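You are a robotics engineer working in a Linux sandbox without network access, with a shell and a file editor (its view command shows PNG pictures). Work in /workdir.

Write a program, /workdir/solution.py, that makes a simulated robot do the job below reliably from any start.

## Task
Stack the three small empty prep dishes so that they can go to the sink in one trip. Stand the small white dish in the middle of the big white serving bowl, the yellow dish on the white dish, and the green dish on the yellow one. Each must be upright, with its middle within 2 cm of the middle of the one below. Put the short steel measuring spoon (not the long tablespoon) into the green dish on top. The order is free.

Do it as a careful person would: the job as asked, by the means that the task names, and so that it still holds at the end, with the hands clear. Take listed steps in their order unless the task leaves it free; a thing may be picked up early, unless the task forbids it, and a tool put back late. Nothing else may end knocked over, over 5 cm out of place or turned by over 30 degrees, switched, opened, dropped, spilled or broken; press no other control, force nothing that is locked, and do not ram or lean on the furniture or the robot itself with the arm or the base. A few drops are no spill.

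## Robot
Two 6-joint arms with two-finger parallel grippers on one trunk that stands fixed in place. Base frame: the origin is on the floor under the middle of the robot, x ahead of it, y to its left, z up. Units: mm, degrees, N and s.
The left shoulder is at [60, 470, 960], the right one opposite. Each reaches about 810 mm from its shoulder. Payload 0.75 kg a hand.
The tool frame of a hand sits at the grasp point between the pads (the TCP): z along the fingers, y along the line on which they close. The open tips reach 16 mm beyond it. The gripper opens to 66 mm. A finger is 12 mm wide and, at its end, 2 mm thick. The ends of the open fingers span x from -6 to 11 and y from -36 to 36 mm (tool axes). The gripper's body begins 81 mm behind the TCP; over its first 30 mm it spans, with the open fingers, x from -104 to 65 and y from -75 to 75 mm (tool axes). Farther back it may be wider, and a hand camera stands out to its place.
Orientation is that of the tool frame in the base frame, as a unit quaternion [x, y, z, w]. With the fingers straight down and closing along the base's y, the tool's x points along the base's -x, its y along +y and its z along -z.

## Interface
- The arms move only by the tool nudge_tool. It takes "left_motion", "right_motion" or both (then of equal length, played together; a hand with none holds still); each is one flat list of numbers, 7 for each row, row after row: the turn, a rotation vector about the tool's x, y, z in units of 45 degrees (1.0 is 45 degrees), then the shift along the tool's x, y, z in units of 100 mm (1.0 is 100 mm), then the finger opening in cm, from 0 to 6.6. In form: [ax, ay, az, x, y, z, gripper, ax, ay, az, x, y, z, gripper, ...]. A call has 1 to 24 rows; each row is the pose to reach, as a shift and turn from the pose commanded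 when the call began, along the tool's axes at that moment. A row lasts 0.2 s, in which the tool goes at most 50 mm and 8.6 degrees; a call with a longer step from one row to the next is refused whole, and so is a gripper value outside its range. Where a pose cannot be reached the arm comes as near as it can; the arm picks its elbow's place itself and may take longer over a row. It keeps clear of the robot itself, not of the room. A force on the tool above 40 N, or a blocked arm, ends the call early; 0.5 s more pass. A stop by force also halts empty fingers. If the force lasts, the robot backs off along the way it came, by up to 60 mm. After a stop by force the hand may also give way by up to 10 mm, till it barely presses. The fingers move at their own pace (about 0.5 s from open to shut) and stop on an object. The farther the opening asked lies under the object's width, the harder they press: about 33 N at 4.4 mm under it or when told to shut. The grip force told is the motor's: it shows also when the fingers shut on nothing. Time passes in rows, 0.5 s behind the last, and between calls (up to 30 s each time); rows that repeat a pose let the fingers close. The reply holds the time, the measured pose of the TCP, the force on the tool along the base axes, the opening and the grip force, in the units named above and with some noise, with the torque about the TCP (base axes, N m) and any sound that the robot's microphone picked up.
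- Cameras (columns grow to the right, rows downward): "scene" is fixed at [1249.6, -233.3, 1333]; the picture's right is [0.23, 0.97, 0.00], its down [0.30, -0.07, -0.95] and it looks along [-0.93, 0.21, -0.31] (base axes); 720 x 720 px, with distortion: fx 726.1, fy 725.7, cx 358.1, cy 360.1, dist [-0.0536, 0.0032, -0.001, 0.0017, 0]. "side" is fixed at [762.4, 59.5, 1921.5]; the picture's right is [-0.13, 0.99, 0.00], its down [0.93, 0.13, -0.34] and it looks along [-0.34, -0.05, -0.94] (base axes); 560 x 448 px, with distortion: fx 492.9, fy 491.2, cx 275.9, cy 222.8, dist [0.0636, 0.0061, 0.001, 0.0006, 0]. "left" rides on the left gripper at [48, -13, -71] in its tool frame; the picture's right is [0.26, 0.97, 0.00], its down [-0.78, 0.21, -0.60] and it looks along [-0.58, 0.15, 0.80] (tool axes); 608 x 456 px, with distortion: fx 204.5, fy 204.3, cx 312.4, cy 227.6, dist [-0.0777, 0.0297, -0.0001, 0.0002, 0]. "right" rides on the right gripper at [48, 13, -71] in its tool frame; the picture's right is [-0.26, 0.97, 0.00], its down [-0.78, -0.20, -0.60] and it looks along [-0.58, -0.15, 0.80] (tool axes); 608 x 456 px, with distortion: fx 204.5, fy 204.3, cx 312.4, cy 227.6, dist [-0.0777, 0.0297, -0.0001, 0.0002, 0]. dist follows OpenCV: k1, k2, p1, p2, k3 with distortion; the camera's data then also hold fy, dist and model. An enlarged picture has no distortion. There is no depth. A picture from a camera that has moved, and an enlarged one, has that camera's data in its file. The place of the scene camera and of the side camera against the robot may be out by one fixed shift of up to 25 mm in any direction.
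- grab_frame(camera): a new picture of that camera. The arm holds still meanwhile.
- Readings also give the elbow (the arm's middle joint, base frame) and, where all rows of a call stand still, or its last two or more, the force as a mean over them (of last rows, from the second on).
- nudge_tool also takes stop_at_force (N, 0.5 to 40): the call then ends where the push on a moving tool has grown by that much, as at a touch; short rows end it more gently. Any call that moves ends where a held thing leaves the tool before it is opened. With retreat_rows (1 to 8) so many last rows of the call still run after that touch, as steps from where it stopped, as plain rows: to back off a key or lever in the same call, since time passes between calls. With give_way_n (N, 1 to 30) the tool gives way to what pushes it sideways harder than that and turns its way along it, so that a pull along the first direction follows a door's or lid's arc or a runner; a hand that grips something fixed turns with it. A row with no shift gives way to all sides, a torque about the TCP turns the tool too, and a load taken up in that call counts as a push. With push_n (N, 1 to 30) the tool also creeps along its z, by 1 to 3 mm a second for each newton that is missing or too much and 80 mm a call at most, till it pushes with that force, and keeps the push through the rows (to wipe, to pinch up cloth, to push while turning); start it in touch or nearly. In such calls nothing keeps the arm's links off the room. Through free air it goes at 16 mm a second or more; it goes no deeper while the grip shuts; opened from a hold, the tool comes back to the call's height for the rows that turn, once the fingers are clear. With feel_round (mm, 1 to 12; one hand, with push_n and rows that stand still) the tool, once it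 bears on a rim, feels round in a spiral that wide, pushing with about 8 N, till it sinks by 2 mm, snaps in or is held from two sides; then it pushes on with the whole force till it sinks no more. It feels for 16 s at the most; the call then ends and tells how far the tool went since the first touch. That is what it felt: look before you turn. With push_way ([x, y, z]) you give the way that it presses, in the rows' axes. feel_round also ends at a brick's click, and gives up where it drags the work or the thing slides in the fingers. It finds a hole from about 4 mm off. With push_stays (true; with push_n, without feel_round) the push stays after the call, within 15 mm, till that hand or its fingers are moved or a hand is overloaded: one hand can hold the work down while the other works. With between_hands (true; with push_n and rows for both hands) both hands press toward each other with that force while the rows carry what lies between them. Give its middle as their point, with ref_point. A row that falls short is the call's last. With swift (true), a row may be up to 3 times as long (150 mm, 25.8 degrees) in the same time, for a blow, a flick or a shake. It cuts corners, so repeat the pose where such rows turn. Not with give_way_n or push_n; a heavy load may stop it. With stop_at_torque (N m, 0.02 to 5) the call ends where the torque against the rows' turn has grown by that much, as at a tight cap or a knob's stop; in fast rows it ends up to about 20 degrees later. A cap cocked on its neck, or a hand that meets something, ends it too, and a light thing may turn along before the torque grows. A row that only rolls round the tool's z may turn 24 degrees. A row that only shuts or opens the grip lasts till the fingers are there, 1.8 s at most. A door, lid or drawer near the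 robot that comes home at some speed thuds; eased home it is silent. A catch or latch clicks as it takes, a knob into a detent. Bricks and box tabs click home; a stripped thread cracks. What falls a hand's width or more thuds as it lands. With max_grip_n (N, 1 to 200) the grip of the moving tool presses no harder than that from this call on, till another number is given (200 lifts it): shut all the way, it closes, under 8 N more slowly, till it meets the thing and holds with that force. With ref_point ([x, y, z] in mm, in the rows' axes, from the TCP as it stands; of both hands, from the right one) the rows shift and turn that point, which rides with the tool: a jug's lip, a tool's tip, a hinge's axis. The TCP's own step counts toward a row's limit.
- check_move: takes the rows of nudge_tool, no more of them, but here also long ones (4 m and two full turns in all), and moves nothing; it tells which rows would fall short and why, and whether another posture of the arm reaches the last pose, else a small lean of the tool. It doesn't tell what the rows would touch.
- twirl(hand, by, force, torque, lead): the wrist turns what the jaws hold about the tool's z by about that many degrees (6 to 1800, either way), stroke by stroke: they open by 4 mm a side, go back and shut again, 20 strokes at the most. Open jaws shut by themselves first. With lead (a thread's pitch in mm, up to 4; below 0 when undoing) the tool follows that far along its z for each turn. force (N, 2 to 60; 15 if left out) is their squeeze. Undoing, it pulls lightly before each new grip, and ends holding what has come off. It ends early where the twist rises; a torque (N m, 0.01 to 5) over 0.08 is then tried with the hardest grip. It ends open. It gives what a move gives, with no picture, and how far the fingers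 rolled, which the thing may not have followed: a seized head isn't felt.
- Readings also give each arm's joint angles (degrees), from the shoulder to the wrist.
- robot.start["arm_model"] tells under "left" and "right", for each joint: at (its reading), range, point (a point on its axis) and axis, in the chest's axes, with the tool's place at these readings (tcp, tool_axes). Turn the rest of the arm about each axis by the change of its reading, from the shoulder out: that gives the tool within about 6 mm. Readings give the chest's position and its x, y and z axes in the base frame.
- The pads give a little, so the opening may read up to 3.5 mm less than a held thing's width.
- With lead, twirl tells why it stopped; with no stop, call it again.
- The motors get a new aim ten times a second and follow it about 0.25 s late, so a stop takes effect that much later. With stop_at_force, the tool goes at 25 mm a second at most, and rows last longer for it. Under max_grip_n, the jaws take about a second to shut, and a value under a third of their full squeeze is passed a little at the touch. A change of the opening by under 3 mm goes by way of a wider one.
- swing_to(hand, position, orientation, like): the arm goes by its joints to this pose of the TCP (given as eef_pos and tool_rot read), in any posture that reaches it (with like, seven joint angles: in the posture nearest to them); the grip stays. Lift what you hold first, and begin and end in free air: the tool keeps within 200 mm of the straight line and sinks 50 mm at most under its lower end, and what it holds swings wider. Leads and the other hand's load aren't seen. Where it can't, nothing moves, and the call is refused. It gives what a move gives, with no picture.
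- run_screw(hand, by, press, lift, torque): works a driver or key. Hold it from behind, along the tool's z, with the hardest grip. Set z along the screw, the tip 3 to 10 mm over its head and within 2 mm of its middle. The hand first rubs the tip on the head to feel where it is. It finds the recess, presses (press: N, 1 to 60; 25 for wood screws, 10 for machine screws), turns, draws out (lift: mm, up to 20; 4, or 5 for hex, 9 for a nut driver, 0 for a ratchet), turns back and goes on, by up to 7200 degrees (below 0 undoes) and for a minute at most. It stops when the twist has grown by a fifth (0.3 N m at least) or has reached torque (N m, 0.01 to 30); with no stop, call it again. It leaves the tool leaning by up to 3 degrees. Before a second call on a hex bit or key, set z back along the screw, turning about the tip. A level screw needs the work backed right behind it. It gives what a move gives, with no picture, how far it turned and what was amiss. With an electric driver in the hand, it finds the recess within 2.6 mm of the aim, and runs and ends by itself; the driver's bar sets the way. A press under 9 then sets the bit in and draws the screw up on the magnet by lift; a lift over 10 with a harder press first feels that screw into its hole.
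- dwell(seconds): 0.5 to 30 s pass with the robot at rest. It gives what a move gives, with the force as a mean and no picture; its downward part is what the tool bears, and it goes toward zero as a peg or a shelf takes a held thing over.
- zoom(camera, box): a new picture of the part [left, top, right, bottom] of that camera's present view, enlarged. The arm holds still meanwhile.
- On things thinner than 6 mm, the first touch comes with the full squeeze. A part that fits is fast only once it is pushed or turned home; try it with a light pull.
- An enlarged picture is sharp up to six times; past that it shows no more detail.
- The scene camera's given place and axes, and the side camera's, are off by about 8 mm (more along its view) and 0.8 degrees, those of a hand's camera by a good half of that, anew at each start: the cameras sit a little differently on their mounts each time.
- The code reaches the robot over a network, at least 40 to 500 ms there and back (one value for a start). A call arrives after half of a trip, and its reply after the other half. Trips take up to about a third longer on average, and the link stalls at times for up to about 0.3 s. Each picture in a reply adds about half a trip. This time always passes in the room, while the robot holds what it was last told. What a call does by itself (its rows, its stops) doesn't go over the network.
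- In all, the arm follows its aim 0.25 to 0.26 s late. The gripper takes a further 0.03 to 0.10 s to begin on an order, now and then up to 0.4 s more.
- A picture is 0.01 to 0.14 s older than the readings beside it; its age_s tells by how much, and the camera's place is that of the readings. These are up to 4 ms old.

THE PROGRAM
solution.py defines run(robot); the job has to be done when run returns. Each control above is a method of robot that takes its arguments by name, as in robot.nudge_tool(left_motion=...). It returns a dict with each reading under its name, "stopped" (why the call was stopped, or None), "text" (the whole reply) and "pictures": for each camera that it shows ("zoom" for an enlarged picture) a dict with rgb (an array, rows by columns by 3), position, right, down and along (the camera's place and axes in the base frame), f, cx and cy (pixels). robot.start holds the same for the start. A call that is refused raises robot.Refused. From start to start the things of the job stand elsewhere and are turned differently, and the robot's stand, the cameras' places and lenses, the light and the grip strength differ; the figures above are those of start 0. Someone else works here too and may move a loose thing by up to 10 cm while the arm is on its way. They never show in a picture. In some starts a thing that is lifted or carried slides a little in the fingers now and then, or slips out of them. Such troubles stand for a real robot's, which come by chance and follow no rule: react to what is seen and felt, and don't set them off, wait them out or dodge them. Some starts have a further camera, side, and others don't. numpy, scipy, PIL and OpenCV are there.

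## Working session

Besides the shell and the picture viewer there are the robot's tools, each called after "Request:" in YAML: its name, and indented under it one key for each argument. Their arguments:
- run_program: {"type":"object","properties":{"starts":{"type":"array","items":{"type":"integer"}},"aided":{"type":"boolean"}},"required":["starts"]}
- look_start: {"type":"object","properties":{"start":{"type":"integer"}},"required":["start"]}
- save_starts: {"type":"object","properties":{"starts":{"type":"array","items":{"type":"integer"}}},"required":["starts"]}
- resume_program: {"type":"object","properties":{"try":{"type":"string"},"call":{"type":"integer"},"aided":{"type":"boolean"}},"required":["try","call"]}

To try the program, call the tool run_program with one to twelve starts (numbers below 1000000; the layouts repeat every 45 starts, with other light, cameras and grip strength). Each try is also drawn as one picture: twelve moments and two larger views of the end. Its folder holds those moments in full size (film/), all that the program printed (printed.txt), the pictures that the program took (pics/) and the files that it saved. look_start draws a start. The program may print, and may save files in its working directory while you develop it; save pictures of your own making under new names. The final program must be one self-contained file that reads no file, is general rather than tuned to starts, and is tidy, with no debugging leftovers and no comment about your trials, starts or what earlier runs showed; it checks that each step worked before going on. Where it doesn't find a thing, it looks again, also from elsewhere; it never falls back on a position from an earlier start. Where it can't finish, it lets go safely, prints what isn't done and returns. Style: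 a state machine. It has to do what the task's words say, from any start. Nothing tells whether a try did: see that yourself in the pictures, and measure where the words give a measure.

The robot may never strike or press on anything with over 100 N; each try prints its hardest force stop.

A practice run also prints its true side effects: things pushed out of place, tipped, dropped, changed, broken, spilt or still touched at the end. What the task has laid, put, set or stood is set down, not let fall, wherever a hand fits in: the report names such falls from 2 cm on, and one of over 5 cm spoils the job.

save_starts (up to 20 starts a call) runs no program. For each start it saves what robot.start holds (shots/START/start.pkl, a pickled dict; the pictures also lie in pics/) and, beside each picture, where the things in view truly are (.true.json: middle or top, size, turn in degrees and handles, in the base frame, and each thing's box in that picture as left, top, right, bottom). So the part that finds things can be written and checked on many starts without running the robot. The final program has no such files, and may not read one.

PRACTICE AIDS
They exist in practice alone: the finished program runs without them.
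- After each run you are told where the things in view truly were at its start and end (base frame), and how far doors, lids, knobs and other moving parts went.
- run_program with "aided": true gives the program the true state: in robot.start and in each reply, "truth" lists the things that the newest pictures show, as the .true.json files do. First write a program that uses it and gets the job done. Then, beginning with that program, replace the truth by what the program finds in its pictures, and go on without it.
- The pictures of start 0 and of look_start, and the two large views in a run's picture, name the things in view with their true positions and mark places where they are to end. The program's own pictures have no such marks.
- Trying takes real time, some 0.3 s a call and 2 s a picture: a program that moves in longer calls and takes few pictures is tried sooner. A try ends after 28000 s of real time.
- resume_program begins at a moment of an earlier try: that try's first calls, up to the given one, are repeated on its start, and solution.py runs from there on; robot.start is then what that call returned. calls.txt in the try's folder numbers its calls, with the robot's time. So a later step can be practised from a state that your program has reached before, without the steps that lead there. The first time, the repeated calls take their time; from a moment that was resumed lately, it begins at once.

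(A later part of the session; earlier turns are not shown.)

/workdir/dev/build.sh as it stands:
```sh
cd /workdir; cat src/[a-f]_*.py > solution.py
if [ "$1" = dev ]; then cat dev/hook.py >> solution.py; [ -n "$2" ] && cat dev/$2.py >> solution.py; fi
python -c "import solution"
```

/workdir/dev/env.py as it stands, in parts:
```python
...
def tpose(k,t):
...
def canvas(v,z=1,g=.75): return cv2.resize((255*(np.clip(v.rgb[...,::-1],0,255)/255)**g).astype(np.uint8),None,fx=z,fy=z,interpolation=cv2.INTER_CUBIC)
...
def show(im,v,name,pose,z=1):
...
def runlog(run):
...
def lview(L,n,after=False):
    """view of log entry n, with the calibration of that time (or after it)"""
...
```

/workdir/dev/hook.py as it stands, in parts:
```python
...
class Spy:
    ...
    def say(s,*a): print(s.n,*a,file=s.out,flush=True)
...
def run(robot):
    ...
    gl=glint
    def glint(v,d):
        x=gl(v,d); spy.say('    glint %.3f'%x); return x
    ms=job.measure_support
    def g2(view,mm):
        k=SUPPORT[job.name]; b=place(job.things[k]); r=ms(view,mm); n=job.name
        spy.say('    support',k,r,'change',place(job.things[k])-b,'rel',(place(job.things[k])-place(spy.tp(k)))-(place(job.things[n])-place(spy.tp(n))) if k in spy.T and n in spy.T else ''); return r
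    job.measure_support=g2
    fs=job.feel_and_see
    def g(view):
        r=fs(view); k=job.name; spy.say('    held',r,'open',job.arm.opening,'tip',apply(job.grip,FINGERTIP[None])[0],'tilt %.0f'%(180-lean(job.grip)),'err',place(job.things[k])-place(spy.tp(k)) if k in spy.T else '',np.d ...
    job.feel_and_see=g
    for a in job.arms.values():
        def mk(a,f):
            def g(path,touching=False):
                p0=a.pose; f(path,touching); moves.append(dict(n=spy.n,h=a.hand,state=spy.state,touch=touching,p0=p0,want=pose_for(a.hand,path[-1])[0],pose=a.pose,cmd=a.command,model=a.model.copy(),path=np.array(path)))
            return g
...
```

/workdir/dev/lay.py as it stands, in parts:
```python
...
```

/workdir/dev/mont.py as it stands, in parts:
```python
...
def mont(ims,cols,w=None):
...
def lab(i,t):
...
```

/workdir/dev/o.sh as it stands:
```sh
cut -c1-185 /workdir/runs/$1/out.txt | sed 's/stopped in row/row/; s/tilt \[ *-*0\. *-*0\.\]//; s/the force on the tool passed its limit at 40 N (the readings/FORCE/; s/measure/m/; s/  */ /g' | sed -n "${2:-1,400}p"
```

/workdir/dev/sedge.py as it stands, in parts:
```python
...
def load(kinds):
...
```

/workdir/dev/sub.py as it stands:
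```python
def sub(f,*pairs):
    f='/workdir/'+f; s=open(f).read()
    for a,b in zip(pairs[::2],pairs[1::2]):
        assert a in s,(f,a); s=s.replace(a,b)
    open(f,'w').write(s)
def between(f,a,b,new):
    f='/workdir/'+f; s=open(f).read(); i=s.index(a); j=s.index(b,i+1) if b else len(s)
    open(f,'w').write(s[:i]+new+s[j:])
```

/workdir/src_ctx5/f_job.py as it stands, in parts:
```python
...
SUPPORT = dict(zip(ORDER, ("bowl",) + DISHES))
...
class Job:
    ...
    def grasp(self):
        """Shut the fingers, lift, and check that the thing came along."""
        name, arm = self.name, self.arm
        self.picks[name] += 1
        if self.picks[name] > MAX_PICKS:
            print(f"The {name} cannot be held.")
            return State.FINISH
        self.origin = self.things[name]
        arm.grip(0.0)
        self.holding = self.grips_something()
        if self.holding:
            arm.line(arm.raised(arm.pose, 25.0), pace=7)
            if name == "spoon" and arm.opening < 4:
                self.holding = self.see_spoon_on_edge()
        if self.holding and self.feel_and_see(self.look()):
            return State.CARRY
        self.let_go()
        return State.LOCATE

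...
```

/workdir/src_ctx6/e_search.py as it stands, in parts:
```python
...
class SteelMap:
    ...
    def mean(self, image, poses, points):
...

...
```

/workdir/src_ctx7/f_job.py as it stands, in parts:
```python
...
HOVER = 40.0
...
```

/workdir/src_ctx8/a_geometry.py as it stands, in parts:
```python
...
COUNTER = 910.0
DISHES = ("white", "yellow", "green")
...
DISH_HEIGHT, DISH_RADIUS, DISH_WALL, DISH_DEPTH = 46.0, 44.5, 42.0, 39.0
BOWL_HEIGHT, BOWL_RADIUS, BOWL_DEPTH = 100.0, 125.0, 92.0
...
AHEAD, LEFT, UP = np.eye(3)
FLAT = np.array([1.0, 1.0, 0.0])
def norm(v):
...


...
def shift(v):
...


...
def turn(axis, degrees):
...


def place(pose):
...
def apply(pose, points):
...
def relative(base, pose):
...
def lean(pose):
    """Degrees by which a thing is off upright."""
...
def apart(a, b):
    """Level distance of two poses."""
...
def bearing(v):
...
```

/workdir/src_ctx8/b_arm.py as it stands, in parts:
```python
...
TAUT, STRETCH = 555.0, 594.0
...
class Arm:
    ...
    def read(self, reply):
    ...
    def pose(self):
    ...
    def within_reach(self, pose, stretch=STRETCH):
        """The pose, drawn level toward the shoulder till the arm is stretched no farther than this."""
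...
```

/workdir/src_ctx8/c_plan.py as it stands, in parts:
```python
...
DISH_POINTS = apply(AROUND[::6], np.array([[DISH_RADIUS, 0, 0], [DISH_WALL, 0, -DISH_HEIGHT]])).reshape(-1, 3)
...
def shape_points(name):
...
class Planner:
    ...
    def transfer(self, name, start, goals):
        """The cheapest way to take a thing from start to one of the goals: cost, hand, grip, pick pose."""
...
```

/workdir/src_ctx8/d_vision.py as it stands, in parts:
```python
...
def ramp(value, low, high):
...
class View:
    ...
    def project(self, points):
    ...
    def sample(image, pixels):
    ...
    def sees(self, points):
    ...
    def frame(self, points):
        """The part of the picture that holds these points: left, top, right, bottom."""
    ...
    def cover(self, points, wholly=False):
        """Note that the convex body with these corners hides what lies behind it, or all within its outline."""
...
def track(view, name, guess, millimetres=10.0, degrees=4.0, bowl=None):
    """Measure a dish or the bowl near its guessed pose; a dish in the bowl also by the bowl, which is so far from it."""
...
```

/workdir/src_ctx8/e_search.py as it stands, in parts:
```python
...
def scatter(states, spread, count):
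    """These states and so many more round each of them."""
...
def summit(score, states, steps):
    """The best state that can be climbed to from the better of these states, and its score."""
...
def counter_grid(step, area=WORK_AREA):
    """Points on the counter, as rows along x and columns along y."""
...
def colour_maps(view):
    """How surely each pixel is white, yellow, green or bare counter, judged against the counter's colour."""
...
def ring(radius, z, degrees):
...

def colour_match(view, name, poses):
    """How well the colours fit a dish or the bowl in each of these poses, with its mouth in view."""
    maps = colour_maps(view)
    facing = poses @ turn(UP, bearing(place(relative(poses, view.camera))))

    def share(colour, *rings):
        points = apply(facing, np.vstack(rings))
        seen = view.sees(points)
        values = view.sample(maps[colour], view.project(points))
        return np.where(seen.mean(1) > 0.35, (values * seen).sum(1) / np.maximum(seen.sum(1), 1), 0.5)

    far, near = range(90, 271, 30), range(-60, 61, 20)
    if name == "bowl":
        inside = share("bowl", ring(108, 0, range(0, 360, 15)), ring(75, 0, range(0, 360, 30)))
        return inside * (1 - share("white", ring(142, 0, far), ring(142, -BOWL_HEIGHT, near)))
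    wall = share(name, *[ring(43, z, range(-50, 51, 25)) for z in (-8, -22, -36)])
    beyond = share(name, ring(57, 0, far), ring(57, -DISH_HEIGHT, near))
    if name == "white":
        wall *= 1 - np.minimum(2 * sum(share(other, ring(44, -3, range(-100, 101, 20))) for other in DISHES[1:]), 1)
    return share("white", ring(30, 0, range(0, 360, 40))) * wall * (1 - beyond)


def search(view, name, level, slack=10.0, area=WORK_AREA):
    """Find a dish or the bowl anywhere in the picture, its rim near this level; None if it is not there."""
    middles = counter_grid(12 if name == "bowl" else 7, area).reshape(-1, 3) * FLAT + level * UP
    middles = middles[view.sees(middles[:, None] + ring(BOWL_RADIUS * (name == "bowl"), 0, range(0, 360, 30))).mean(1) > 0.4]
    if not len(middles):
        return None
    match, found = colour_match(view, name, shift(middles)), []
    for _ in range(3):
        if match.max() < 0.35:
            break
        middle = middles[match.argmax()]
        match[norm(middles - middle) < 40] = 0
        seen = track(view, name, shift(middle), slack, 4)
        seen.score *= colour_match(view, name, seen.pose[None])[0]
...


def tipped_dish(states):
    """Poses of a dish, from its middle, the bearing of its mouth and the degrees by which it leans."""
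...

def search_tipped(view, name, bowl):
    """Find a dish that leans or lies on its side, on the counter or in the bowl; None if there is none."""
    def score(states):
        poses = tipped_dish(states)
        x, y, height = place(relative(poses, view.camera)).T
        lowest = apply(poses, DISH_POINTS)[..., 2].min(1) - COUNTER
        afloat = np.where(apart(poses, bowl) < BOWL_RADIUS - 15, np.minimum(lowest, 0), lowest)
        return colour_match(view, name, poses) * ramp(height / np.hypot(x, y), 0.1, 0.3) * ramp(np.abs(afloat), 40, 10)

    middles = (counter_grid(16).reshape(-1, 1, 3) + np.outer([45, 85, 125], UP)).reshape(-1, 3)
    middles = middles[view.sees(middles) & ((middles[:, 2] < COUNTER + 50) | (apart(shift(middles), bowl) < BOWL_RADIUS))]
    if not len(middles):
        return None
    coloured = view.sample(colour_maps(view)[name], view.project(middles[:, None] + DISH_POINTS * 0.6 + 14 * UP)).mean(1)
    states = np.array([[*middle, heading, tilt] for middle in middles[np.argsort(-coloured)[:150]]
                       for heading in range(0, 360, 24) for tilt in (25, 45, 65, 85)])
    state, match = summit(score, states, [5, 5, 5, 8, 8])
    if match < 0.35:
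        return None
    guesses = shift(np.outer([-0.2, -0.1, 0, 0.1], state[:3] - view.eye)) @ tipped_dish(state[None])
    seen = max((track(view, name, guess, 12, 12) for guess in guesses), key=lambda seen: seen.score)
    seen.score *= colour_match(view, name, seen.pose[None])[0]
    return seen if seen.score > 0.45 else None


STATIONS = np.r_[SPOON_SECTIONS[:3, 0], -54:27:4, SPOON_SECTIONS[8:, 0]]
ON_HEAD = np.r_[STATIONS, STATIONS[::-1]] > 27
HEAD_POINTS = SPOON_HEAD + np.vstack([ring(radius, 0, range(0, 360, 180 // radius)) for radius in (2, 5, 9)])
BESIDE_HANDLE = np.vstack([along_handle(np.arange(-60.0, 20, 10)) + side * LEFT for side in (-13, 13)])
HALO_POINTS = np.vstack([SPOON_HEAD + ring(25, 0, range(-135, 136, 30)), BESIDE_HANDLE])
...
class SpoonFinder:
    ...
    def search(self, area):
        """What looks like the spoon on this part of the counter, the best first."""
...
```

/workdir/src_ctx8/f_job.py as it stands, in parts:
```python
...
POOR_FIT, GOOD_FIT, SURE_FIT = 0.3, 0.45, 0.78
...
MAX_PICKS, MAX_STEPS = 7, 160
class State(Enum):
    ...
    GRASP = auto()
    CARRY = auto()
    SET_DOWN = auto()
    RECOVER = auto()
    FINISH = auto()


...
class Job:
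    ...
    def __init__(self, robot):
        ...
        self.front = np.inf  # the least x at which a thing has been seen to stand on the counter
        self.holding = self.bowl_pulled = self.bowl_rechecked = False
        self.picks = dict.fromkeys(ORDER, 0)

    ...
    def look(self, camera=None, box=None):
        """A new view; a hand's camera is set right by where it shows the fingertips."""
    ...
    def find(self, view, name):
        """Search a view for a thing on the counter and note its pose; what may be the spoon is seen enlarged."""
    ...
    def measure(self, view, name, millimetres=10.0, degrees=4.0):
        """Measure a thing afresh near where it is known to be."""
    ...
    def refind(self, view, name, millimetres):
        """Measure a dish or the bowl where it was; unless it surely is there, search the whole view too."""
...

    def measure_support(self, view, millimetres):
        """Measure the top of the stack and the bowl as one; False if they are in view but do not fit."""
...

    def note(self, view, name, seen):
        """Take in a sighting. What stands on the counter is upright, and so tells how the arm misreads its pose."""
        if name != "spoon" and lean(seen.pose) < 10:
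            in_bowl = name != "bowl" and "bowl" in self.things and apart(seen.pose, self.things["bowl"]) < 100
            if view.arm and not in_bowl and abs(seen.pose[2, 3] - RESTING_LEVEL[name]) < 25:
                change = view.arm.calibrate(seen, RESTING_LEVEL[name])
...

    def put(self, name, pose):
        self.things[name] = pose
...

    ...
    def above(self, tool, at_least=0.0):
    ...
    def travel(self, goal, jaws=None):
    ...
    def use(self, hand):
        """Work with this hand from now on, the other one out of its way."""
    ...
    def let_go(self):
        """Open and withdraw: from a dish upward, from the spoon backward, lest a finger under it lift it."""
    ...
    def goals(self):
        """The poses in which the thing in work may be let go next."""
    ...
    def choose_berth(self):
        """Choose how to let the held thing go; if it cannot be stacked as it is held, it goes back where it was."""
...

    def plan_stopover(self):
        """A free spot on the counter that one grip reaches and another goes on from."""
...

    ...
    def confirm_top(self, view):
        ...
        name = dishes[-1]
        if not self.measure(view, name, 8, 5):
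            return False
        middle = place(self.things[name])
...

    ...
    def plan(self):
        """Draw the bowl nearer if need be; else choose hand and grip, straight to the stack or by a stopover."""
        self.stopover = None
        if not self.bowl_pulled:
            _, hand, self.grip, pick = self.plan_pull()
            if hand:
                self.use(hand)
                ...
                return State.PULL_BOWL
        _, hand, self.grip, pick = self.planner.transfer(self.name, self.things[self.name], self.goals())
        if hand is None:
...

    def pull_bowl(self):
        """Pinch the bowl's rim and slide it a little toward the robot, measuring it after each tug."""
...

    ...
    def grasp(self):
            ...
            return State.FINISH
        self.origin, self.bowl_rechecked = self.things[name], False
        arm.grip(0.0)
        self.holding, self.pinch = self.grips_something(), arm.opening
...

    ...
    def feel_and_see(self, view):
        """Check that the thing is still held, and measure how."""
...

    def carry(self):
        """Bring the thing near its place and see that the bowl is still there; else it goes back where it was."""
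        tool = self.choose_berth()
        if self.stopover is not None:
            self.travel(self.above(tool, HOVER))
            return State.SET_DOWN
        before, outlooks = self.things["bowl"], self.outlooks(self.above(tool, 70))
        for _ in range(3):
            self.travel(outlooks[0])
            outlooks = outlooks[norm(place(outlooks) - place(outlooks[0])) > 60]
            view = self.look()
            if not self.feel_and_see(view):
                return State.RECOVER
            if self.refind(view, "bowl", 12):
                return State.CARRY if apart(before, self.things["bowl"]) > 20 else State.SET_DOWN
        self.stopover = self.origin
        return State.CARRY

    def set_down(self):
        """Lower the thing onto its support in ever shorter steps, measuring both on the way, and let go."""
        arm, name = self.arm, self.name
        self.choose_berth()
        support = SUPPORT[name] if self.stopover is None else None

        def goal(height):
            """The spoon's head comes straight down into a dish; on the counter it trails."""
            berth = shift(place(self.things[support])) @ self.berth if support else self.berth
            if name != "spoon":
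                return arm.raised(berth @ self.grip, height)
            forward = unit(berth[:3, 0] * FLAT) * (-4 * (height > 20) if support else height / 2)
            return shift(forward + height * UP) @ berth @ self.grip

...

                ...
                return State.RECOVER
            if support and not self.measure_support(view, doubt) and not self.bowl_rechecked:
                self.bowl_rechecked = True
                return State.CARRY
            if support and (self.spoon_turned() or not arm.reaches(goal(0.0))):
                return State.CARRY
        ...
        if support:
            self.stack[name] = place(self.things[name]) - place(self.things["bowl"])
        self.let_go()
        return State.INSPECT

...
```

```bash
cd /workdir; export OMP_NUM_THREADS=1; cat > dev/slips.py <<'E'
exec(open('/workdir/dev/env.py').read())
import re
for d in sorted(glob.glob('/workdir/runs/0*')):
    b=os.path.basename(d)
    if b<(sys.argv[1] if len(sys.argv)>1 else '008') or b[:3] in('024',) or not os.path.exists(d+'/log.pkl'): continue
    try: L,M=pickle.load(open(d+'/log.pkl','rb'))
    except Exception as e: continue
    for i,e in enumerate(L):
        if 'left the tool' in (e['r'].get('stopped') or ''):
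            k=e['name']; h=e['hand']; p=np.array(e['r'][h+'_eef_pos']); nx=next((x for x in L[i+1:] if x['state'] in('LOCATE',)),L[-1]); T=nx['T']
            g=[x for x in L[:i] if x['state']=='GRASP' and x['call']=='nudge_tool']; j=len(g)-1
            while j>0 and g[j-1]['n']>=g[-1]['n']-3: j-=1
            g=g[j]; p0=np.array(g['r'][h+'_eef_pos'])
            bb=np.array(T['bowl']['centre']) if 'bowl' in T else 0*p
            print(b,e['state'],k,'after %.1fs'%(e['r']['time_s']-g['r']['time_s']),'moved %.0f up %.0f'%(norm((p-p0)*FLAT),p[2]-p0[2]),'bowl d %.0f'%norm((p-bb)*FLAT),'lands',T.get(k,{}).get('centre'),'tilt',T.get(k,{}).get('tilt'),'d %.0f'%norm((np.array(T.get(k,{}).get('centre',bb))-bb)*FLAT))
E
python dev/slips.py
```

```text
009_start1 CARRY white after 5.2s moved 1 up 94 bowl d 316 lands [330.0, 269.0, 933.0] tilt 0 d 308
009_start1 RECOVER yellow after 3.7s moved 2 up 22 bowl d 279 lands [440.0, 227.0, 933.0] tilt 0 d 240
014_start8 CARRY yellow after 5.1s moved 58 up 135 bowl d 247 lands [550.0, 155.0, 933.0] tilt 0 d 228
015_start91 CARRY white after 5.8s moved 2 up 133 bowl d 323 lands [336.0, 319.0, 933.0] tilt 0 d 352
015_start91 CARRY white after 5.8s moved 2 up 126 bowl d 402 lands [455.0, 412.0, 933.0] tilt 0 d 425
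015_start91 CARRY green after 5.2s moved 3 up 105 bowl d 287 lands [501.0, -260.0, 933.0] tilt 0 d 251
016_start100 CARRY yellow after 4.1s moved 22 up 86 bowl d 327 lands [726.0, 162.0, 933.0] tilt 0 d 309
016_start108 CARRY green after 8.6s moved 181 up 145 bowl d 124 lands [644.0, -178.0, 933.0] tilt 0 d 257
016_start112 CARRY yellow after 5.5s moved 2 up 130 bowl d 243 lands [634.0, 251.0, 933.0] tilt 0 d 253
016_start116 CARRY spoon after 8.5s moved 188 up 216 bowl d 150 lands [403.0, -86.0, 919.0] tilt 0 d 165
016_start122 CARRY white after 5.1s moved 30 up 84 bowl d 318 lands [352.0, 157.0, 933.0] tilt 0 d 362
017_start140 CARRY white after 4.1s moved 2 up 100 bowl d 354 lands [326.0, 274.0, 933.0] tilt 0 d 343
017_start140 CARRY green after 4.5s moved 48 up 129 bowl d 250 lands [625.0, -182.0, 933.0] tilt 0 d 281
017_start146 CARRY yellow after 4.8s moved 65 up 135 bowl d 169 lands [549.0, 282.0, 933.0] tilt 0 d 208
017_start146 CARRY spoon after 5.4s moved 65 up 168 bowl d 317 lands [393.0, -75.0, 921.0] tilt 173 d 234
017_start158 CARRY white after 4.6s moved 3 up 110 bowl d 363 lands [437.0, 489.0, 933.0] tilt 0 d 376
018_start168 CARRY green after 7.9s moved 220 up 171 bowl d 127 lands [379.0, -177.0, 955.0] tilt 77 d 155
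020_start181 CARRY yellow after 4.5s moved 0 up 112 bowl d 211 lands [422.0, 197.0, 933.0] tilt 0 d 212
020_start183 CARRY green after 8.1s moved 294 up 168 bowl d 98 lands [439.0, -114.0, 956.0] tilt 61 d 162
020_start190 CARRY white after 6.9s moved 2 up 109 bowl d 360 lands [468.0, 311.0, 933.0] tilt 0 d 358
020_start190 CARRY green after 5.9s moved 30 up 92 bowl d 322 lands [687.0, -288.0, 933.0] tilt 0 d 309
020_start190 CARRY green after 5.4s moved 45 up 122 bowl d 330 lands [674.0, -329.0, 933.0] tilt 0 d 335
```

```bash
cd /workdir; export OMP_NUM_THREADS=1; sed -i "s/ or b\[:3\] in('024',)//" dev/slips.py; python dev/slips.py 024 | grep -v RECOVER; sh dev/o.sh 024_start198 | grep -n -B6 -A6 "left the" | tail -30; cat dev/vedge.py
```

```text
024_start198 CARRY spoon after 13.4s moved 152 up 178 bowl d 240 lands [154.0, 83.0, 57.0] tilt 173 d 353
182-281 t632 PLAN spoon right -> APPROACH open 66.0 [518.0, -293.0, 920.0] tilt 51 tilt 10 tip [-27.7 -0. 0.9] stop None
183-285 m spoon q0.26 s0.26 err [ 1.1 -5.5 -1. ] tilt (41, 0, 37.0, 51) [-0. 2.2 0.9]
184-287 m spoon q0.41 s0.41 err [ 4.2 -5.7 -1. ] tilt (36, 0, 37.0, 51) [-0. 2.2 0.9]
185-291 t660 APPROACH spoon right -> GRASP open 29.8 [518.0, -293.0, 920.0] tilt 51
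186-296 held True open 1.0 tip [-27.8 -9.6 10.3] tilt 88 err [-4.2 4.1 6. ] [ 42.2 -38.8] 90
187-296 t665 GRASP spoon right -> CARRY open 1.0 [516.0, -291.0, 986.0] tilt 90
188:298 TEXT row 22 (right hand): the held thing left the tool; the commanded pose is now th [433.5, -178.2, 1105.4] [-4.2, -1.0, -4.6] ['heard: thud']
189-299 TEXT [433.6, -178.5, 1105.5] [-2.6, -2.6, -3.4] ['heard: thud']
190-301 t681 RECOVER spoon right -> INSPECT open 22.0 [155.0, 83.0, 57.0] tilt 174
191-304 refind bowl q0.94 s0.81 err [2.4 0.8 0. ] [-0.1 2.2 0.8]
192-304 m green q0.65 s0.59 err [ 0.4 -1.9 1.3] [-0.1 2.2 0.8]
193-305 glint 0.025
194-305 t689 INSPECT spoon right -> LOCATE open 65.8 [154.0, 83.0, 57.0] tilt 173
exec(open('/workdir/dev/env.py').read())
ims=[]
for run in sys.argv[1:]:
    L,M=runlog(run); G=np.stack(np.broadcast_arrays(*np.ogrid[150:800:2,-500:550:2],910.),-1); im=np.zeros(G.shape,np.uint8); best=np.full(G.shape[:2],1e9)
    for e in L:
        if e['state']=='SURVEY' and e['call']=='grab_frame' and e['kw']['camera']!='scene':
            v=lview(L,e['n'],True); d=np.where(v.sees(G),norm(G-v.eye),1e9); s=(255*(v.sample(v.rgb,v.project(G))[...,::-1]/255)**.75).astype(np.uint8); im[d<best]=s[d<best]; best=np.minimum(best,d)
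    px=lambda p:(int((p[1]+500)/2),int((p[0]-150)/2))
    for m in M:
        e=L[m['n']-1]
        if m['state'] in('CARRY','SET_DOWN') and e['holding']:
            P=[place(pose_for(m['h'],j)[0]@np.linalg.inv(e['grip'])) for j in m['path']]
            cv2.polylines(im,[np.array([px(p) for p in P])],False,dict(white=(255,255,255),yellow=(0,255,255),green=(0,160,0),spoon=(255,0,0))[e['name']],2)
    cv2.circle(im,px(L[-1]['T']['bowl']['centre']),62,(0,0,255),1)
    ims.append(lab(im[::-1,::-1].copy(),run[-3:]))
cv2.imwrite('/tmp/g.png',mont(ims,3))
```

```bash
cd /workdir; cat > /tmp/p.py <<'E'
exec(open('/workdir/dev/sub.py').read())
F='src/f_job.py'
sub(F,"    CARRY = auto()\n","    CARRY = auto()\n    LOOK_ASIDE = auto()\n",
"        self.holding = self.bowl_pulled = self.bowl_rechecked = False\n","        self.misfits = 0  # how often the stack has not looked right from under the held thing\n        self.holding = self.bowl_pulled = False\n",
"        self.origin, self.bowl_rechecked = self.things[name], False\n","        self.origin = self.things[name]\n",
"""            if support and not self.measure_support(view, doubt) and not self.bowl_rechecked:
                self.bowl_rechecked = True
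                return State.CARRY
""","""            if support and not self.measure_support(view, doubt) and self.misfits < 2:
                self.misfits += 1
                self.stopover = self.origin if self.misfits == 2 else None
                return State.CARRY
""",
"""            self.stack[name] = place(self.things[name]) - place(self.things["bowl"])
        self.let_go()""","""            self.stack[name], self.misfits = place(self.things[name]) - place(self.things["bowl"]), 0
        self.let_go()""",
"""            in_bowl = name != "bowl" and "bowl" in self.things and apart(seen.pose, self.things["bowl"]) < 100
            if view.arm and not in_bowl and abs(""","""            if view.arm and (name == "bowl" or not self.in_bowl(seen.pose)) and abs(""",
"    def put(self, name, pose):","""    def in_bowl(self, pose):
        return "bowl" in self.things and apart(pose, self.things["bowl"]) < 100

    def put(self, name, pose):""",
"        if not self.measure(view, name, 8, 5):\n            return False","        if not (self.measure(view, name, 8, 5) or self.find(view, name)):\n            return False")
between(F,"    def measure_support(","    def note(",'''    def track_stack(self, view, millimetres, degrees):
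        """Measure the top of the stack and the bowl as one; gives the bowl's pose."""
        support = SUPPORT[self.name]
        top = place(self.things[support])
        bowl = place(self.things["bowl"]) - top
        seen = track(view, support, shift(top), millimetres, degrees, None if support == "bowl" else bowl)
        seen.pose = shift(bowl) @ seen.pose
        return seen

    def measure_support(self, view, millimetres):
        """Measure the stack from close by; False if it is in view but does not fit."""
        seen = self.track_stack(view, millimetres, 1.5)
        if seen.quality > GOOD_FIT:
            self.put("bowl", shift(place(seen.pose)))
        return seen.doubt is None or seen.quality > POOR_FIT

''')
between(F,"    def carry(","    def set_down(",'''    def carry(self):
        """Bring the thing over its place and see whether the stack is still there."""
        tool = self.choose_berth()
        if self.stopover is not None:
            self.travel(self.above(tool, HOVER))
            return State.SET_DOWN
        self.travel(self.arm.within_reach(self.above(tool, 70), TAUT))
        view = self.look()
        if not self.feel_and_see(view):
            return State.RECOVER
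        seen = self.track_stack(view, 12, 4)
        if seen.quality < GOOD_FIT or seen.score < 0.35:
            return State.LOOK_ASIDE
        self.note(view, "bowl", seen)
        return State.SET_DOWN

    def look_aside(self):
        """Look for the bowl past the held thing; if it is not to be seen, the thing goes back where it was."""
        before, outlooks = self.things["bowl"], self.outlooks(self.arm.pose)
        for _ in range(3):
            self.travel(outlooks[0])
            outlooks = outlooks[norm(place(outlooks) - place(outlooks[0])) > 60]
            view = self.look()
            if not self.feel_and_see(view):
                return State.RECOVER
            if self.refind(view, "bowl", 12):
                return State.CARRY if apart(before, self.things["bowl"]) > 20 else State.SET_DOWN
        self.stopover = self.origin
        return State.CARRY

''')
sub(F,'''        """Draw the bowl nearer if need be; else choose hand and grip, straight to the stack or by a stopover."""
''','''        """Draw the bowl nearer if need be; else choose hand and grip, straight to the stack or by a stopover.

        A dish that is taken from the bowl rather makes a stopover, so that the one under it is seen again.
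        """
''')
between(F,"        _, hand, self.grip, pick = self.planner.transfer(self.name, self.things[self.name], self.goals())","    def pull_bowl(",'''        ways = [self.plan_direct, self.plan_stopover]
        for way in reversed(ways) if self.stack and self.in_bowl(self.things[self.name]) else ways:
            _, hand, self.grip, pick = way()
            if hand:
                self.use(hand)
                self.things[self.name] = pick @ np.linalg.inv(self.grip)
                return State.APPROACH
        print(f"No way is free to bring the {self.name} to its place.")
        self.picks[self.name] += 2
        del self.things[self.name]
        return State.INSPECT if self.picks[self.name] < MAX_PICKS else State.FINISH

''')
sub(F,"    def plan_stopover(self):",'''    def plan_direct(self):
        return self.planner.transfer(self.name, self.things[self.name], self.goals())

    def plan_stopover(self):''')
sub('dev/hook.py',"    fs=job.feel_and_see","""    ts=job.track_stack
    def g4(view,mm,dg):
        s=ts(view,mm,dg)
        if dg>2: spy.say('    stack q%.2f s%.2f'%(s.quality,s.score),'change',place(s.pose)-place(job.things['bowl']),'tilt',np.degrees(s.pose[:2,2]))
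        return s
    job.track_stack=g4
    fs=job.feel_and_see""")
E
python /tmp/p.py; sh dev/build.sh dev
```

```text
(no output)
```

```bash
cd /workdir; export OMP_NUM_THREADS=1; cat dev/tsearch.py; python - <<'E'
exec(open('/workdir/dev/env.py').read())
# dataset of views with tipped dishes
D=[]
for d in sorted(glob.glob('/workdir/runs/0*')):
    b=os.path.basename(d)
    if b<'017' or not os.path.exists(d+'/log.pkl') or b[:3] in('021','022','023'): continue
    L,M=runlog(b)
    for name in DISHES:
        for e in L:
            T=e['T'].get(name,{})
            if e['call']!='grab_frame' or T.get('tilt',0)<12 or e['holding'] or e['state'] not in('LOCATE','INSPECT'): continue
            D.append((b,e['n'],name,e['kw']['camera'],T['tilt'],T['centre'],T.get('yaw')))
from collections import Counter
print(Counter((d[0],d[2],d[4],tuple(d[5]),d[6]) for d in D))
print(L[5]['T']['white'])
E
```

```text
exec(open('/workdir/dev/sedge.py').read())
def go(k):
    R=[]; t0=time.time()
    for tag,v,t,e in allviews(calls=(k,)) if k!='hover' else allviews(states=('APPROACH',),name='spoon'):
        if k=='grab_frame' and not(v.sees(apply(tpose('spoon',t),SPOON_POINTS)).all() and t['centre'][2]<935): continue
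        P=tpose('spoon',t); vis=v.sees(apply(P,SPOON_POINTS)).mean()*(t['centre'][2]<935); d=norm(v.eye-place(P))
        c=e['things'].get('spoon',P) if k=='hover' else None
        ax=v.camera[:3,2]; D=450 if k=='grab_frame' else norm(v.eye-place(c)) if k=='hover' else min((v.eye[2]-910)/max(-ax[2],.1),700); F=SpoonFinder(v)
        out=[(s.score,s.pose) for s in (F.search(WORK_AREA) if c is None else [F.track(c)])]
        ok=[apart(p,P)<15+d/30 and p[:3,0]@P[:3,0]>.95 for q,p in out]
        R.append(dict(tag=tag,vis=vis+.4*(k=='hover'),d=d,tilt=t['tilt'],out=out,ok=ok,P=P,eye=v.eye))
    pickle.dump(R,open('/tmp/R_%s.pkl'%k,'wb')); print(k,len(R),time.time()-t0)
def rep(k):
    R=pickle.load(open('/tmp/R_%s.pkl'%k,'rb')); V=[r for r in R if r['vis']>.95 and r['d']<660]
    print(k,len(R),len(V)); Q=lambda r:max([q for (q,p),o in zip(r['out'],r['ok']) if o],default=0)
    for lo,hi in((0,350),(350,500),(500,660)):
        W=[r for r in V if lo<=r['d']<hi]
        if W: print(lo,len(W),'first',sum(r['ok'][:1]==[True] for r in W),'top3',sum(any(r['ok'][:3]) for r in W),'any',sum(any(r['ok']) for r in W),'q',100*np.percentile([Q(r) for r in W],[0,10,25,50,90]))
    print('low',' '.join('%s/%d/%d/%.2f%s'%(r['tag'],r['d'],r['tilt'],Q(r),'' if r['ok'][:1]==[True] else '!') for r in sorted(V,key=Q)[:12]))
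    Fp=sorted([(round(q,2),r['tag'],place(p)[:2].astype(int).tolist(),int(norm(place(p)-r['eye']))) for r in R for (q,p),o in zip(r['out'],r['ok']) if apart(p,r['P'])>60],reverse=True)
    print('false',[(float(a),b,c,d) for a,b,c,d in Fp[:6]])
for k in sys.argv[1:]: go(k); rep(k)
Counter({('024_start200', 'white', 87, (426.0, 115.0, 954.0), 23.0): 69, ('024_start196', 'yellow', 31, (397.0, 109.0, 986.0), 134.0): 26, ('024_start196', 'green', 77, (332.0, 84.0, 982.0), 111.0): 26, ('017_start135', 'green', 29, (458.0, -12.0, 1033.0), -92.0): 23, ('020_start187', 'green', 29, (548.0, -4.0, 1033.0), -74.0): 23, ('024_start196', 'white', 87, (385.0, 256.0, 954.0), 161.0): 20, ('024_start200', 'white', 41, (492.0, -24.0, 986.0), -129.0): 20, ('018_start168', 'green', 77, (379.0, -177.0, 955.0), 150.0): 19, ('020_start183', 'green', 61, (439.0, -114.0, 956.0), -149.0): 19, ('024_start195', 'white', 86, (330.0, 268.0, 953.0), -151.0): 19, ('024_start193', 'white', 87, (385.0, 212.0, 954.0), 36.0): 18, ('024_start194', 'white', 68, (426.0, 231.0, 955.0), -15.0): 16, ('024_start197', 'green', 87, (476.0, -113.0, 954.0), -136.0): 9, ('024_start196', 'green', 54, (366.0, 32.0, 977.0), 166.0): 3, ('024_start198', 'green', 87, (550.0, -101.0, 954.0), 20.0): 3, ('024_start193', 'white', 87, (375.0, 212.0, 954.0), 9.0): 2, ('024_start196', 'green', 41, (365.0, 36.0, 984.0), 168.0): 2})
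{'name': 'dish of diced onion', 'centre': [388.0, 308.0, 933.0], 'size': [90.0, 88.0, 46.0], 'yaw': 72.0, 'tilt': 0, 'foot_top_z': [910.0, 956.0]}
```

```bash
cd /workdir; export OMP_NUM_THREADS=1; cat > /tmp/p.py <<'E'
exec(open('/workdir/dev/sub.py').read())
F='src/e_search.py'
between(F,"def colour_match(","def search(",'''def colour_match(view, name, poses, shaded=False):
    """How well the colours fit a dish or the bowl in each of these poses, with its mouth in view, which may be shaded."""
    maps = view.colours
    facing = poses @ turn(UP, bearing(place(relative(poses, view.camera))))

    def share(colour, *rings):
        points = apply(facing, np.vstack(rings))
        seen = view.sees(points)
        values = view.sample(maps[colour], view.project(points))
        return np.where(seen.mean(1) > 0.35, (values * seen).sum(1) / np.maximum(seen.sum(1), 1), 0.5)

    far, near = range(90, 271, 30), range(-60, 61, 20)
    if name == "bowl":
        inside = share("bowl", ring(108, 0, range(0, 360, 15)), ring(75, 0, range(0, 360, 30)))
        return inside * (1 - share("white", ring(142, 0, far), ring(142, -BOWL_HEIGHT, near)))
    wall = share(name, *[ring(43, z, range(-50, 51, 25)) for z in (-8, -22, -36)])
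    if name == "white":
        wall *= 1 - np.minimum(2 * sum(share(other, ring(44, -3, range(-100, 101, 20))) for other in DISHES[1:]), 1)
    mouth = ring(30, 0, range(0, 360, 40))
    if not shaded:
        return share("white", mouth) * wall * (1 - share(name, ring(57, 0, far), ring(57, -DISH_HEIGHT, near)))
    beyond = share(name, ring(54, 8, far), ring(54, -8 - DISH_HEIGHT, near), ring(54, -15, [-85, 85]), ring(54, -35, [-85, 85]))
    return (1 - share("bare" if name == "white" else name, mouth) ** 2) * wall * (1 - beyond)


''')
s=open('/workdir/'+F).read().replace("maps = view.colours","maps = colour_maps(view)"); open('/workdir/'+F,'w').write(s)
between(F,"def search_tipped(","STATIONS =",'''def search_tipped(view, name, bowl):
    """Find a dish that leans or lies on its side, on the counter or in the bowl; None if there is none."""
    def score(states):
        poses = tipped_dish(states)
        x, y, height = place(relative(poses, view.camera)).T
        lowest = apply(poses, DISH_POINTS)[..., 2].min(1) - COUNTER
        afloat = np.where(apart(poses, bowl) < BOWL_RADIUS - 15, np.minimum(lowest, 0), lowest)
        return colour_match(view, name, poses, True) * ramp(height / np.hypot(x, y), 0.0, 0.1) * ramp(np.abs(afloat), 40, 10)

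    middles = (counter_grid(16).reshape(-1, 1, 3) + np.outer([45, 85, 125], UP)).reshape(-1, 3)
    middles = middles[view.sees(middles) & ((middles[:, 2] < COUNTER + 50) | (apart(shift(middles), bowl) < BOWL_RADIUS))]
    if not len(middles):
        return None
    coloured = view.sample(colour_maps(view)[name], view.project(middles[:, None] + DISH_POINTS * 0.6 + 14 * UP)).mean(1)
    states = np.array([[*middle, heading, tilt] for middle in middles[np.argsort(-coloured)[:150]]
                       for heading in range(0, 360, 24) for tilt in (25, 45, 65, 85)])
    scores, found = score(states), []
    for _ in range(4):
        state, match = summit(score, scatter(states[scores.argmax()], [6, 6, 6, 8, 8], 200), [4, 4, 4, 6, 6])
        poses = tipped_dish(np.vstack([state, states]))
        scores[(poses[1:, :3, 2] @ poses[0, :3, 2] > 0.85) & (norm(states[:, :3] - state[:3]) < 80) | (scores == scores.max())] = 0
        if match > 0.35:
            guesses = shift(np.outer([-0.15, 0, 0.1], state[:3] - view.eye)) @ poses[0]
            found.append(max((track(view, name, guess, 12, 12) for guess in guesses), key=lambda seen: seen.score))
            found[-1].score *= colour_match(view, name, found[-1].pose[None], True)[0] ** 0.5
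    return max((seen for seen in found if seen.score > 0.2), key=lambda seen: seen.score, default=None)


''')
E
python /tmp/p.py
cat > dev/ttip.py <<'E'
exec(open('/workdir/dev/env.py').read())
from multiprocessing import Pool
def covered(v,name,T):
    v=copy(v); v.depth=v.depth.copy()
    if name=='white':
        for k in ('bowl','yellow','green'):
            if k in T: v.cover(apply(tpose(k,T[k]),1.08*shape_points(k)),wholly=True)
    return v
def job(a):
    run,n,name=a; L,M=runlog(run); e=L[n-1]; v=lview(L,n); T=e['T'][name]; c=np.array(T['centre'])
    t0=time.time(); s=search_tipped(covered(v,name,{k:dict(centre=place(p)-UP*{'bowl':50}.get(k,23)) for k,p in e['things'].items()}),name,e['things']['bowl']); t0=time.time()-t0
    if s and norm(apply(s.pose,-23*UP[None])[0]-c)>60: c0=c; c=place(s.pose)
    else: c0=c
    l,t,r,b=v.frame(c+np.vstack([ring(90,z,range(0,360,30)) for z in(-50,50)]))
    im=canvas(v,2)
    if s: show(im,v,name,s.pose,2)
    h=max(r-l,b-t); x,y=(l+r),(t+b); im=cv2.copyMakeBorder(im,900,900,900,900,0)[y+900-h:y+900+h,x+900-h:x+900+h]
    im=lab(cv2.resize(im,(220,220),interpolation=cv2.INTER_CUBIC),'%s %d %.2f'%(run[-3:],n,s.score if s else 0))
    return im,s,'%s %d %s %s %.1fs %s'%(run[-3:],n,name,e['kw']['camera'],t0,s and 'q%.2f s%.2f err %.0f lean %.0f/%d az %.0f'%(s.quality,s.score,norm(apply(s.pose,-23*UP[None])[0]-c0),lean(s.pose),T['tilt'],bearing(s.pose[:3,2])))
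neg=sys.argv[1]=='neg'; A=[]; rng=np.random.default_rng(0)
for run in sys.argv[1+neg:]:
  L,M=runlog(run)
  for name in DISHES:
    B=[]; eyes=[]
    for e in L:
        T=e['T'].get(name)
        if e['call']!='grab_frame' or not T or (T['tilt']<12)!=neg or e['holding'] or e['state'] not in('LOCATE','INSPECT') or 'bowl' not in e['things']: continue
        v=lview(L,e['n']); c=np.array(T['centre'])
        if not neg and not covered(v,name,e['T']).sees(c[None])[0]: continue
        if any(norm(v.eye-x)<25 and norm(c-y)<8 for x,y in eyes): continue
        eyes.append((v.eye,c)); B.append((run,e['n'],name))
    A+=B[:7] if not neg else [B[i] for i in rng.permutation(len(B))[:4]]
with Pool(2) as p: R=p.map(job,A)
for im,s,t in R:
    if s or not neg: print(t)
print(len(R))
cv2.imwrite('/tmp/g.png',mont([im for im,s,t in R if s or not neg][:72],9))
E
time python dev/ttip.py 024_start193 024_start194 024_start195 024_start196 024_start197 024_start198 024_start200 018_start168 020_start183 020_start187
```

```text
193 29 white left 4.4s q0.65 s0.40 err 298 lean 101/87 az 2
193 31 white left 4.1s None
193 39 white left 4.2s q0.51 s0.27 err 461 lean 97/87 az -143
193 41 white left 4.1s q0.44 s0.28 err 9 lean 76/87 az -90
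193 45 white scene 4.2s q0.38 s0.26 err 396 lean 40/87 az 166
193 48 white left 3.6s None
193 56 white left 3.8s q0.55 s0.31 err 526 lean 6/87 az -0
194 28 white left 3.8s q0.59 s0.33 err 37 lean 62/68 az -26
194 30 white left 3.9s q0.92 s0.66 err 6 lean 66/68 az 77
194 32 white left 3.7s None
194 39 white left 4.3s q0.62 s0.28 err 47 lean 95/68 az -129
194 41 white left 4.3s q0.92 s0.57 err 5 lean 67/68 az 77
194 43 white left 4.2s q0.41 s0.24 err 35 lean 68/68 az -89
194 50 white left 4.2s q0.41 s0.23 err 29 lean 70/68 az -111
195 39 white left 4.0s q0.40 s0.21 err 42 lean 31/86 az -114
195 41 white left 3.6s q0.36 s0.23 err 246 lean 44/86 az -70
195 45 white scene 4.5s q0.31 s0.22 err 552 lean 42/86 az 118
195 48 white left 4.0s None
195 75 white left 3.9s q0.69 s0.32 err 168 lean 91/86 az 1
196 37 white left 3.9s q0.71 s0.43 err 319 lean 102/87 az -2
196 40 white left 3.9s q0.89 s0.53 err 11 lean 87/87 az 85
196 49 white left 3.9s q0.43 s0.29 err 37 lean 59/87 az -108
196 65 white left 3.8s q0.48 s0.32 err 25 lean 52/87 az 164
196 67 white left 3.9s q0.47 s0.34 err 20 lean 76/87 az -110
196 69 white left 3.8s q0.83 s0.60 err 5 lean 93/87 az -95
196 79 white left 4.0s q0.77 s0.47 err 227 lean 95/87 az -3
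196 263 yellow left 3.9s q0.39 s0.21 err 345 lean 27/31 az 95
196 265 yellow left 3.7s q0.47 s0.20 err 566 lean 19/31 az 38
196 267 yellow left 3.6s None
196 284 yellow right 4.1s q0.52 s0.34 err 51 lean 31/31 az 64
196 285 yellow scene 4.1s q0.57 s0.38 err 54 lean 31/31 az 67
196 288 yellow left 3.5s q0.65 s0.35 err 474 lean 22/31 az 71
196 292 yellow right 3.9s q0.69 s0.51 err 5 lean 29/31 az 64
196 202 green left 3.9s q0.63 s0.50 err 6 lean 42/41 az 74
196 229 green left 3.7s q0.53 s0.44 err 7 lean 54/54 az 78
196 231 green left 3.8s q0.59 s0.51 err 3 lean 52/54 az 76
196 233 green left 3.8s q0.84 s0.69 err 3 lean 55/54 az 74
196 263 green left 3.7s q0.89 s0.74 err 7 lean 78/77 az -162
196 265 green left 3.7s q0.84 s0.69 err 7 lean 79/77 az -162
196 267 green left 4.1s None
197 127 green right 4.1s q0.72 s0.62 err 9 lean 93/87 az 126
197 129 green right 3.8s q0.74 s0.65 err 5 lean 87/87 az -53
197 139 green right 4.1s q0.94 s0.28 err 6 lean 87/87 az -52
198 161 green right 4.1s q0.76 s0.33 err 6 lean 93/87 az 109
198 163 green right 4.1s q0.74 s0.64 err 0 lean 86/87 az -71
198 165 green right 3.9s q0.81 s0.72 err 9 lean 86/87 az -72
200 32 white left 3.9s q0.47 s0.24 err 20 lean 27/87 az -168
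200 39 white left 4.3s q0.49 s0.32 err 18 lean 42/87 az -83
200 41 white left 4.1s None
200 43 white left 3.9s q0.46 s0.29 err 25 lean 66/87 az -68
200 51 white left 4.4s q0.50 s0.30 err 13 lean 33/87 az 34
200 88 white left 4.3s q0.51 s0.31 err 49 lean 38/87 az -54
200 108 white left 4.2s None
168 92 green right 3.9s q0.46 s0.29 err 62 lean 39/77 az 23
168 94 green right 4.0s q0.88 s0.78 err 8 lean 78/77 az -126
168 96 green right 3.8s q0.83 s0.75 err 10 lean 75/77 az -127
168 97 green scene 4.4s q0.67 s0.54 err 30 lean 103/77 az 53
168 100 green left 4.3s q0.35 s0.30 err 29 lean 76/77 az 61
168 104 green right 3.8s q0.47 s0.33 err 14 lean 76/77 az 68
168 108 green left 4.1s q0.34 s0.31 err 49 lean 89/77 az 67
183 93 green right 4.0s q0.81 s0.63 err 7 lean 60/61 az -78
183 97 green right 3.7s q0.53 s0.28 err 74 lean 59/61 az -34
183 99 green right 3.9s q0.81 s0.72 err 5 lean 60/61 az -80
183 100 green scene 4.4s q0.79 s0.71 err 42 lean 60/61 az -74
183 103 green left 4.0s None
183 107 green right 4.2s q0.79 s0.71 err 5 lean 60/61 az -79
183 111 green left 4.0s None
187 165 green right 4.2s q0.60 s0.54 err 6 lean 28/29 az -52
187 167 green right 4.3s q0.58 s0.48 err 8 lean 28/29 az -51
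187 170 green right 4.2s q0.81 s0.68 err 18 lean 29/29 az -49
187 182 green scene 4.7s q0.70 s0.46 err 19 lean 31/29 az -45
187 189 green right 3.8s q0.65 s0.53 err 43 lean 35/29 az -37
187 193 green left 3.9s q0.90 s0.72 err 11 lean 29/29 az -47
187 206 green right 4.0s q0.62 s0.51 err 65 lean 34/29 az -42
74
real	2m47.754s
user	5m1.905s
sys	0m0.569s
```

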